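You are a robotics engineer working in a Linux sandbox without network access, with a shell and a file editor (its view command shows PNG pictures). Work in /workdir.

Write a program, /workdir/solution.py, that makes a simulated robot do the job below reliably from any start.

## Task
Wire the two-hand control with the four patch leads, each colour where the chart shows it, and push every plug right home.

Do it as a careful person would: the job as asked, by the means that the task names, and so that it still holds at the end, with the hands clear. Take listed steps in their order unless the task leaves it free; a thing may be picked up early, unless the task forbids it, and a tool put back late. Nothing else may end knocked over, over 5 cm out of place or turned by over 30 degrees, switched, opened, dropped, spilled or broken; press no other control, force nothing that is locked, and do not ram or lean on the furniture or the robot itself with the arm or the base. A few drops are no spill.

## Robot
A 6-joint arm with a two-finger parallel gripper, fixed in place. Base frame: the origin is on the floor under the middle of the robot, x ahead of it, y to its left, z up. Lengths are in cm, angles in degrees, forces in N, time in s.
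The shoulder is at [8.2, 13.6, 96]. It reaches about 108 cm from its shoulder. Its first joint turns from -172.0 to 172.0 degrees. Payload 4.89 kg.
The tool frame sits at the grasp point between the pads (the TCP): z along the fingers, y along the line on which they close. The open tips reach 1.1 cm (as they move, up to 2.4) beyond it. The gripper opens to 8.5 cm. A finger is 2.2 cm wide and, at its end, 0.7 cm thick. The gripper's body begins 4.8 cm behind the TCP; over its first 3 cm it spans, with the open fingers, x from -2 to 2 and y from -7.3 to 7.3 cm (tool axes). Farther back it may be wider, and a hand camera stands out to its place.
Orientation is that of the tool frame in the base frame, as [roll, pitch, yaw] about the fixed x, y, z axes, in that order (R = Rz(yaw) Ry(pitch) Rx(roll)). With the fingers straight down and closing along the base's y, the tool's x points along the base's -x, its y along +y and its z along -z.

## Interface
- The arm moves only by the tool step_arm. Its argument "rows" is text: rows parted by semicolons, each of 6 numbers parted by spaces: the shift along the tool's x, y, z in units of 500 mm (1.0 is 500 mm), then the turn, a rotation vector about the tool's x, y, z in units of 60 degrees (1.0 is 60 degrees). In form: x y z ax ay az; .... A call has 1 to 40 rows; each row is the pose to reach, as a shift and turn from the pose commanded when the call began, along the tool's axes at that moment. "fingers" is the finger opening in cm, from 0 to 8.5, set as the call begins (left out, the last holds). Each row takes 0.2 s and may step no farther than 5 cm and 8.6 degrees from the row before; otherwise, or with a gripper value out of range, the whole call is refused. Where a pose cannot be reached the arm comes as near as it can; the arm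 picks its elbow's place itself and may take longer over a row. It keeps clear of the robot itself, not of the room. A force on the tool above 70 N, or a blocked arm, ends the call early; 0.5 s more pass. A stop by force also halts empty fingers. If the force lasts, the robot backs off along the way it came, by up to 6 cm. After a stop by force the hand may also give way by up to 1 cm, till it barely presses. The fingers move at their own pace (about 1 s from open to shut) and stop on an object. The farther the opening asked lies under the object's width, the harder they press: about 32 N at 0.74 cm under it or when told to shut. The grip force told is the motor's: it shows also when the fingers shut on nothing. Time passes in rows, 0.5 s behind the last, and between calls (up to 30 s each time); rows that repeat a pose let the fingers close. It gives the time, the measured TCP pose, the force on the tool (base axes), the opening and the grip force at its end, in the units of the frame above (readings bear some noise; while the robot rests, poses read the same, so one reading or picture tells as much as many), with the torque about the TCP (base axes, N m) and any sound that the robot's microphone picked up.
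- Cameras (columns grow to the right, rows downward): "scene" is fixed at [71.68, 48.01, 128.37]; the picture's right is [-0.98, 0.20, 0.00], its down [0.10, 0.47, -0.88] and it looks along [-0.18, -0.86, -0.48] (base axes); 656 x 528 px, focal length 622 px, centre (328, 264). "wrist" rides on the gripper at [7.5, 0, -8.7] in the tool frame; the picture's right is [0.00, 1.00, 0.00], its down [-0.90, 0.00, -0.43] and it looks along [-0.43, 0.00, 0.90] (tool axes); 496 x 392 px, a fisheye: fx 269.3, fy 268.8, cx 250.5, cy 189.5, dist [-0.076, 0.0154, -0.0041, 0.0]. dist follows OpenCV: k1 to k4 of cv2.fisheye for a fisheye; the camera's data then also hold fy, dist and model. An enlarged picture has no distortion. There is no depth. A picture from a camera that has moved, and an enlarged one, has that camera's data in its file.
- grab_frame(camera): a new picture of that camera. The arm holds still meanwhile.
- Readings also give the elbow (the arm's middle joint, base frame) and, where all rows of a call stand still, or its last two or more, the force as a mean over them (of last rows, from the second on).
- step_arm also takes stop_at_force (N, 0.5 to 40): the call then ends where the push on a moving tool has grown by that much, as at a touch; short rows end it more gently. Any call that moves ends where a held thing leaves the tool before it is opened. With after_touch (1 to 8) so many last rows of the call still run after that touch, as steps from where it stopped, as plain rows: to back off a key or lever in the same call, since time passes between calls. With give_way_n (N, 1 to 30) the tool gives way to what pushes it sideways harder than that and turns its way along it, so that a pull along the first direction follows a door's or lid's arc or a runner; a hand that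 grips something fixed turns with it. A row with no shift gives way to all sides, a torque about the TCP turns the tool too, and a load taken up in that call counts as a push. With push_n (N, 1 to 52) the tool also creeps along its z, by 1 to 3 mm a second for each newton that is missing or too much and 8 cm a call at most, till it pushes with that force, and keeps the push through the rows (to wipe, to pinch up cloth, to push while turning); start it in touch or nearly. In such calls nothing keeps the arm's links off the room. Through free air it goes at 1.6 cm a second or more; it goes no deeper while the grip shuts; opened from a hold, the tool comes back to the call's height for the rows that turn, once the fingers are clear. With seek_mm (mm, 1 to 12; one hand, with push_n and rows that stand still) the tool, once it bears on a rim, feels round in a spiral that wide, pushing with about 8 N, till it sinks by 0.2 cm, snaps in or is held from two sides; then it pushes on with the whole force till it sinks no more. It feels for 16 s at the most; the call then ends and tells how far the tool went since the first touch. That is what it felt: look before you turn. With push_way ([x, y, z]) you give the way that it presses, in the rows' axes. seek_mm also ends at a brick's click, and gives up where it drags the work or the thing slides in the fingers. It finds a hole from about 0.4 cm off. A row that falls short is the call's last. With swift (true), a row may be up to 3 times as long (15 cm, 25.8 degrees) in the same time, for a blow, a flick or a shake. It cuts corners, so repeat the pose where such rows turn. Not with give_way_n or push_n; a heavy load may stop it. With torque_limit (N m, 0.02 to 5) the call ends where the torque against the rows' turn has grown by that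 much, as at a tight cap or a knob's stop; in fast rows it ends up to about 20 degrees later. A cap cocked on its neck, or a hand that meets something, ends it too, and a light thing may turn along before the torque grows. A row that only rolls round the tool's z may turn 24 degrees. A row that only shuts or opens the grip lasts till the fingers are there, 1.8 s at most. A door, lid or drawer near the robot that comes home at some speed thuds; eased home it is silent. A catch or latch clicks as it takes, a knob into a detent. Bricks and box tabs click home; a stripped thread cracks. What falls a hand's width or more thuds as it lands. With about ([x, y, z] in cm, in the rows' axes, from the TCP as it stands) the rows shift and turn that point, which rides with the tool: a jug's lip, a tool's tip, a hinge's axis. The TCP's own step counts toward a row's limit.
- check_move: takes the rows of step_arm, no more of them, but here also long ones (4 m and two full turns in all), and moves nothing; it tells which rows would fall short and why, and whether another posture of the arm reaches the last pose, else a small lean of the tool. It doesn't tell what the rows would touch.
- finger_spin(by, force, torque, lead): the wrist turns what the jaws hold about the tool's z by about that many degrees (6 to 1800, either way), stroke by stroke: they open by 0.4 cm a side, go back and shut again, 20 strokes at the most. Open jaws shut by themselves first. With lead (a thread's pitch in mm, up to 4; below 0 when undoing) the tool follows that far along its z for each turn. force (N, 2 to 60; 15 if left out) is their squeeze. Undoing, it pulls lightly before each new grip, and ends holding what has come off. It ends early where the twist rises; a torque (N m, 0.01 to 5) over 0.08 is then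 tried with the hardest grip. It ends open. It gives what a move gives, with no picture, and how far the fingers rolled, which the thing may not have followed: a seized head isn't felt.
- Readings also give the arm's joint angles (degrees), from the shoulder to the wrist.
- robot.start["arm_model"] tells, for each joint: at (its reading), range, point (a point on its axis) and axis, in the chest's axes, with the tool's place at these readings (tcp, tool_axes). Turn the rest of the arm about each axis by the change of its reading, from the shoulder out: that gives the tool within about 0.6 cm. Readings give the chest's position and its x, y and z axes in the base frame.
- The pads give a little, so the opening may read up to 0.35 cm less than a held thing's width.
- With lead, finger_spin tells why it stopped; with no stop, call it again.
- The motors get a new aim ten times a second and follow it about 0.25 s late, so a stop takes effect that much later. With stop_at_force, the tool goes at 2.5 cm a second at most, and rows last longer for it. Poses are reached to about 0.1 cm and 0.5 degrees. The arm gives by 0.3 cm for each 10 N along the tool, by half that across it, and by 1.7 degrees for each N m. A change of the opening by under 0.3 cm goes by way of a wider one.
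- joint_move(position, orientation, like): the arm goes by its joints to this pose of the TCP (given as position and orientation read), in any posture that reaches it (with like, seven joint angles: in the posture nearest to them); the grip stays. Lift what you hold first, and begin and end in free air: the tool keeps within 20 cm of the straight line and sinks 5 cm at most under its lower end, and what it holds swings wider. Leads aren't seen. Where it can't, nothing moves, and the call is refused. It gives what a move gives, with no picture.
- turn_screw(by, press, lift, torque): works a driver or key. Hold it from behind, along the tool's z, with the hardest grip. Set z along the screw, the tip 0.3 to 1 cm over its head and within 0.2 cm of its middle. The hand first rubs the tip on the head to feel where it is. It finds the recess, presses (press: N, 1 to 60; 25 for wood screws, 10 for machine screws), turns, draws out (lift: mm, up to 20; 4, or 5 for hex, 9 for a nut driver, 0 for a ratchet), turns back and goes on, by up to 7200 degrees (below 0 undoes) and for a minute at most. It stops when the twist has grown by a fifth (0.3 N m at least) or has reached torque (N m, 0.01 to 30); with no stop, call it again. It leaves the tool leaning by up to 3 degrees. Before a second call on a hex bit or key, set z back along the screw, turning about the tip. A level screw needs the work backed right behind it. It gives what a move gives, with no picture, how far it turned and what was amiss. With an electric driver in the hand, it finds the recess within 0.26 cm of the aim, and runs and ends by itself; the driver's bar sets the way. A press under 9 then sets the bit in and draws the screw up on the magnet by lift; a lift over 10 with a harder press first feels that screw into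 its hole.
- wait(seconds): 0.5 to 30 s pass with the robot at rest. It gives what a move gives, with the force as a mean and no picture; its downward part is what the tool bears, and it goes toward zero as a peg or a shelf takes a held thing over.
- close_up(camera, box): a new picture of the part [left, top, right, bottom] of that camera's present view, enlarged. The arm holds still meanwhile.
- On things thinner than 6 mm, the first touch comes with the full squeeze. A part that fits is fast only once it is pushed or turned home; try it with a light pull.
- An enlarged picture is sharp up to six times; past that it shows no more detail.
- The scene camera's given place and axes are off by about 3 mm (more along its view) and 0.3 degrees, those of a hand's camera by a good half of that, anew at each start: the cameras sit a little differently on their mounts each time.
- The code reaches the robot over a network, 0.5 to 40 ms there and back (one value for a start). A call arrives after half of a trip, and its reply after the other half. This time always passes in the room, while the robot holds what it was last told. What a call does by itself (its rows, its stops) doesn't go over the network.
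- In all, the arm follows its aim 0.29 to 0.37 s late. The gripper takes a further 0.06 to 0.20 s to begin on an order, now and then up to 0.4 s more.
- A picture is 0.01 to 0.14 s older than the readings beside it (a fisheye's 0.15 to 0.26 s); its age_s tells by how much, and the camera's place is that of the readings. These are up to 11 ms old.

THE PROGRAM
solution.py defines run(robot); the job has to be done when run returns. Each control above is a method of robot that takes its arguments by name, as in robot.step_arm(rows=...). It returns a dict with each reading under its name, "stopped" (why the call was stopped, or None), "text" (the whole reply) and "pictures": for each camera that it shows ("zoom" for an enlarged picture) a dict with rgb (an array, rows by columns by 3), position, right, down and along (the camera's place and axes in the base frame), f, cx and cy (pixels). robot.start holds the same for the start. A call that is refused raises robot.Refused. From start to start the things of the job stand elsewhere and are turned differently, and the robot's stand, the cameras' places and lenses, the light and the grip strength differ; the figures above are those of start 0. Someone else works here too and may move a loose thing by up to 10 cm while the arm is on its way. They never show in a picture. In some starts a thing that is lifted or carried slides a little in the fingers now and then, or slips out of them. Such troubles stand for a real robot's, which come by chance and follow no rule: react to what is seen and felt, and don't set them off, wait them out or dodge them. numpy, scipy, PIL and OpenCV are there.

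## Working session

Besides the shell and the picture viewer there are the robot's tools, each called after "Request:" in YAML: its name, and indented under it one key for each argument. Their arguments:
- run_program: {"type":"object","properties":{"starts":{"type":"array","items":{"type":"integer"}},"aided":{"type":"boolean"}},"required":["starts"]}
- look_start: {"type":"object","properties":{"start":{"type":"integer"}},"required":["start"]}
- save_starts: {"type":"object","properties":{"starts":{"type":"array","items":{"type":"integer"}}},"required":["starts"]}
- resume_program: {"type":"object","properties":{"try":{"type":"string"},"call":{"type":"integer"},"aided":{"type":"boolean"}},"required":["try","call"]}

Start 0 reads:
time_s: 0.0
position: [61.69, 4.61, 109.16]
orientation: [-180.0, 0.0, 180.0]
wrist_force: [0.1, 0.2, -0.2]
ft_torque: [0.02, -0.02, -0.01]
grip_width: 8.54
finger_force: 0.0
joint angles: [-9.2, 7.2, 0.0, 89.8, 97.0, 90.0, -9.2]
elbow: [11.45, -0.14, 138.2]
chest position: [0.0, 0.0, 96.0]
chest axes: [[1.0, 0.0, 0.0], [0.0, 1.0, 0.0], [0.0, 0.0, 1.0]]
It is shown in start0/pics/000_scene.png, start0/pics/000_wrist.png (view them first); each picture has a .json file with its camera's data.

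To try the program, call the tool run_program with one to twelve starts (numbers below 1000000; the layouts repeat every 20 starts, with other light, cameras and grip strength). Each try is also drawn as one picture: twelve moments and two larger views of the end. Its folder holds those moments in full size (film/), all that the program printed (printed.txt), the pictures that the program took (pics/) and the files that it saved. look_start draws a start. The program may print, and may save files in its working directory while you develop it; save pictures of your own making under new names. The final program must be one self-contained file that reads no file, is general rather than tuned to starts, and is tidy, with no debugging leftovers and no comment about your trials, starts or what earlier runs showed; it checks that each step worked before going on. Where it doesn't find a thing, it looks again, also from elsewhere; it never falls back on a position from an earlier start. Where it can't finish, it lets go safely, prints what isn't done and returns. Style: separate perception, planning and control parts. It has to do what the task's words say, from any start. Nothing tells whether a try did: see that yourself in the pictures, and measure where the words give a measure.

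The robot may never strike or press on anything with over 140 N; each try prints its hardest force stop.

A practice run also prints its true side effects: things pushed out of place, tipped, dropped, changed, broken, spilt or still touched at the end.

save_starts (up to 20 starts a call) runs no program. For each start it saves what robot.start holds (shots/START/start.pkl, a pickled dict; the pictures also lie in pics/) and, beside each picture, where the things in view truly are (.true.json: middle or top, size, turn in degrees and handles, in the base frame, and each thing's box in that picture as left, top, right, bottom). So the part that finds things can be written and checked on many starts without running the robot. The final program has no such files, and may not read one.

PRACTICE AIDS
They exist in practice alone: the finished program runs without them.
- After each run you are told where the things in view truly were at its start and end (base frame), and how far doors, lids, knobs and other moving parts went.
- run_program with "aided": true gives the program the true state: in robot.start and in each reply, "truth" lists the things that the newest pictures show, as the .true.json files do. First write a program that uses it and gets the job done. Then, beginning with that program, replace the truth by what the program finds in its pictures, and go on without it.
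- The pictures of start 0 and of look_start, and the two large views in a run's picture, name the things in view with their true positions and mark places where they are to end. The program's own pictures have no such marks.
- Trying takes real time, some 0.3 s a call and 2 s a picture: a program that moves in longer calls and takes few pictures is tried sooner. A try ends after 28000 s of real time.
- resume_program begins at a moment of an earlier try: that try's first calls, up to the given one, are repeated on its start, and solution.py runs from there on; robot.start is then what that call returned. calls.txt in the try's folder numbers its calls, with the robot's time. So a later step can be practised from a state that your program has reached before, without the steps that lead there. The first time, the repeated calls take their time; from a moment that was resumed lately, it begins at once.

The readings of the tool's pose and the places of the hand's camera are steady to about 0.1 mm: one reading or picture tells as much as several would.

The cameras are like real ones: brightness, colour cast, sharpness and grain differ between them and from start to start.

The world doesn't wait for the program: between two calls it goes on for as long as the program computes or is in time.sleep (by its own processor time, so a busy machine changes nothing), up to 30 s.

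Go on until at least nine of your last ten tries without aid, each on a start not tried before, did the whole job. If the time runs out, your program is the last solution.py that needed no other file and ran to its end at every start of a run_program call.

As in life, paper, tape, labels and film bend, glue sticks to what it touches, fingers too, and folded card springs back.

```bash
cd /workdir; ls -laR . | head -50; cat start0/pics/*.json; nproc; python3 -c "import cv2,scipy,numpy;print(cv2.__version__,scipy.__version__,numpy.__version__)"
```

```text
.:
total 16
drwxr-xr-x  4 agent agent 4096 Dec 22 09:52 .
drwxr-xr-x 22 root  root  4096 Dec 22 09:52 ..
drwxr-xr-x  2 agent agent 4096 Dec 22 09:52 pics
drwxr-xr-x  3 agent agent 4096 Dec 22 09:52 start0

./pics:
total 8
drwxr-xr-x 2 agent agent 4096 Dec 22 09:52 .
drwxr-xr-x 4 agent agent 4096 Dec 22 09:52 ..

./start0:
total 12
drwxr-xr-x 3 agent agent 4096 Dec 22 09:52 .
drwxr-xr-x 4 agent agent 4096 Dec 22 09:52 ..
drwxr-xr-x 2 agent agent 4096 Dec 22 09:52 pics

./start0/pics:
total 724
drwxr-xr-x 2 agent agent   4096 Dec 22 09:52 .
drwxr-xr-x 3 agent agent   4096 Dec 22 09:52 ..
-rw-r--r-- 1 agent agent    195 Jan  1  1970 000_scene.json
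-rw-r--r-- 1 agent agent 459231 Jan  1  1970 000_scene.png
-rw-r--r-- 1 agent agent    265 Jan  1  1970 000_wrist.json
-rw-r--r-- 1 agent agent 261159 Jan  1  1970 000_wrist.png
{"position": [71.68, 48.01, 128.37], "right": [-0.9795, 0.2012, 0.0], "down": [0.097, 0.4721, -0.8762], "along": [-0.1763, -0.8583, -0.4819], "f": 622.5, "cx": 328.0, "cy": 264.0, "age_s": 0.077}{"position": [54.28, 4.53, 117.85], "right": [0.0014, 1.0, 0.0009], "down": [0.9025, -0.0017, 0.4308], "along": [0.4308, 0.0002, -0.9025], "f": 269.3, "cx": 250.5, "cy": 189.5, "fy": 268.8, "dist": [-0.076, 0.0154, -0.0041, 0.0], "model": "fisheye", "age_s": 0.236}2
4.12.0 1.16.1 2.3.5
```

View /workdir/start0/pics/000_scene.png

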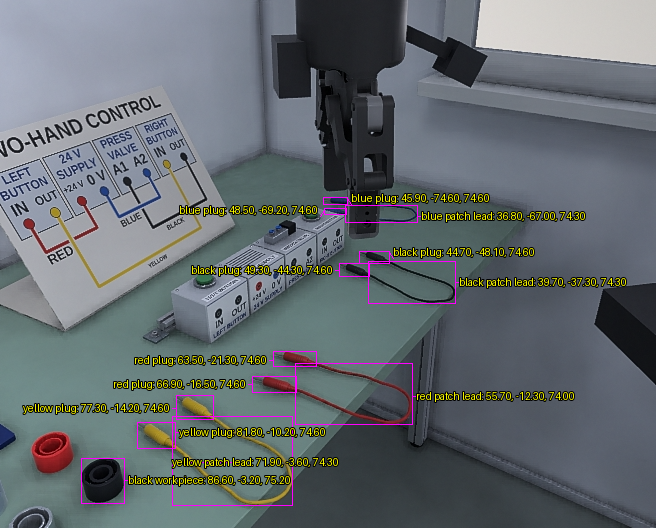

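View /workdir/start0/pics/000_wrist.png

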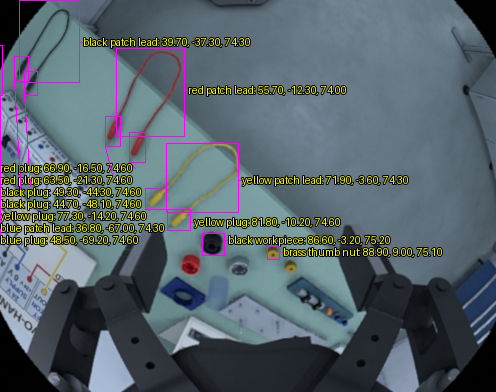

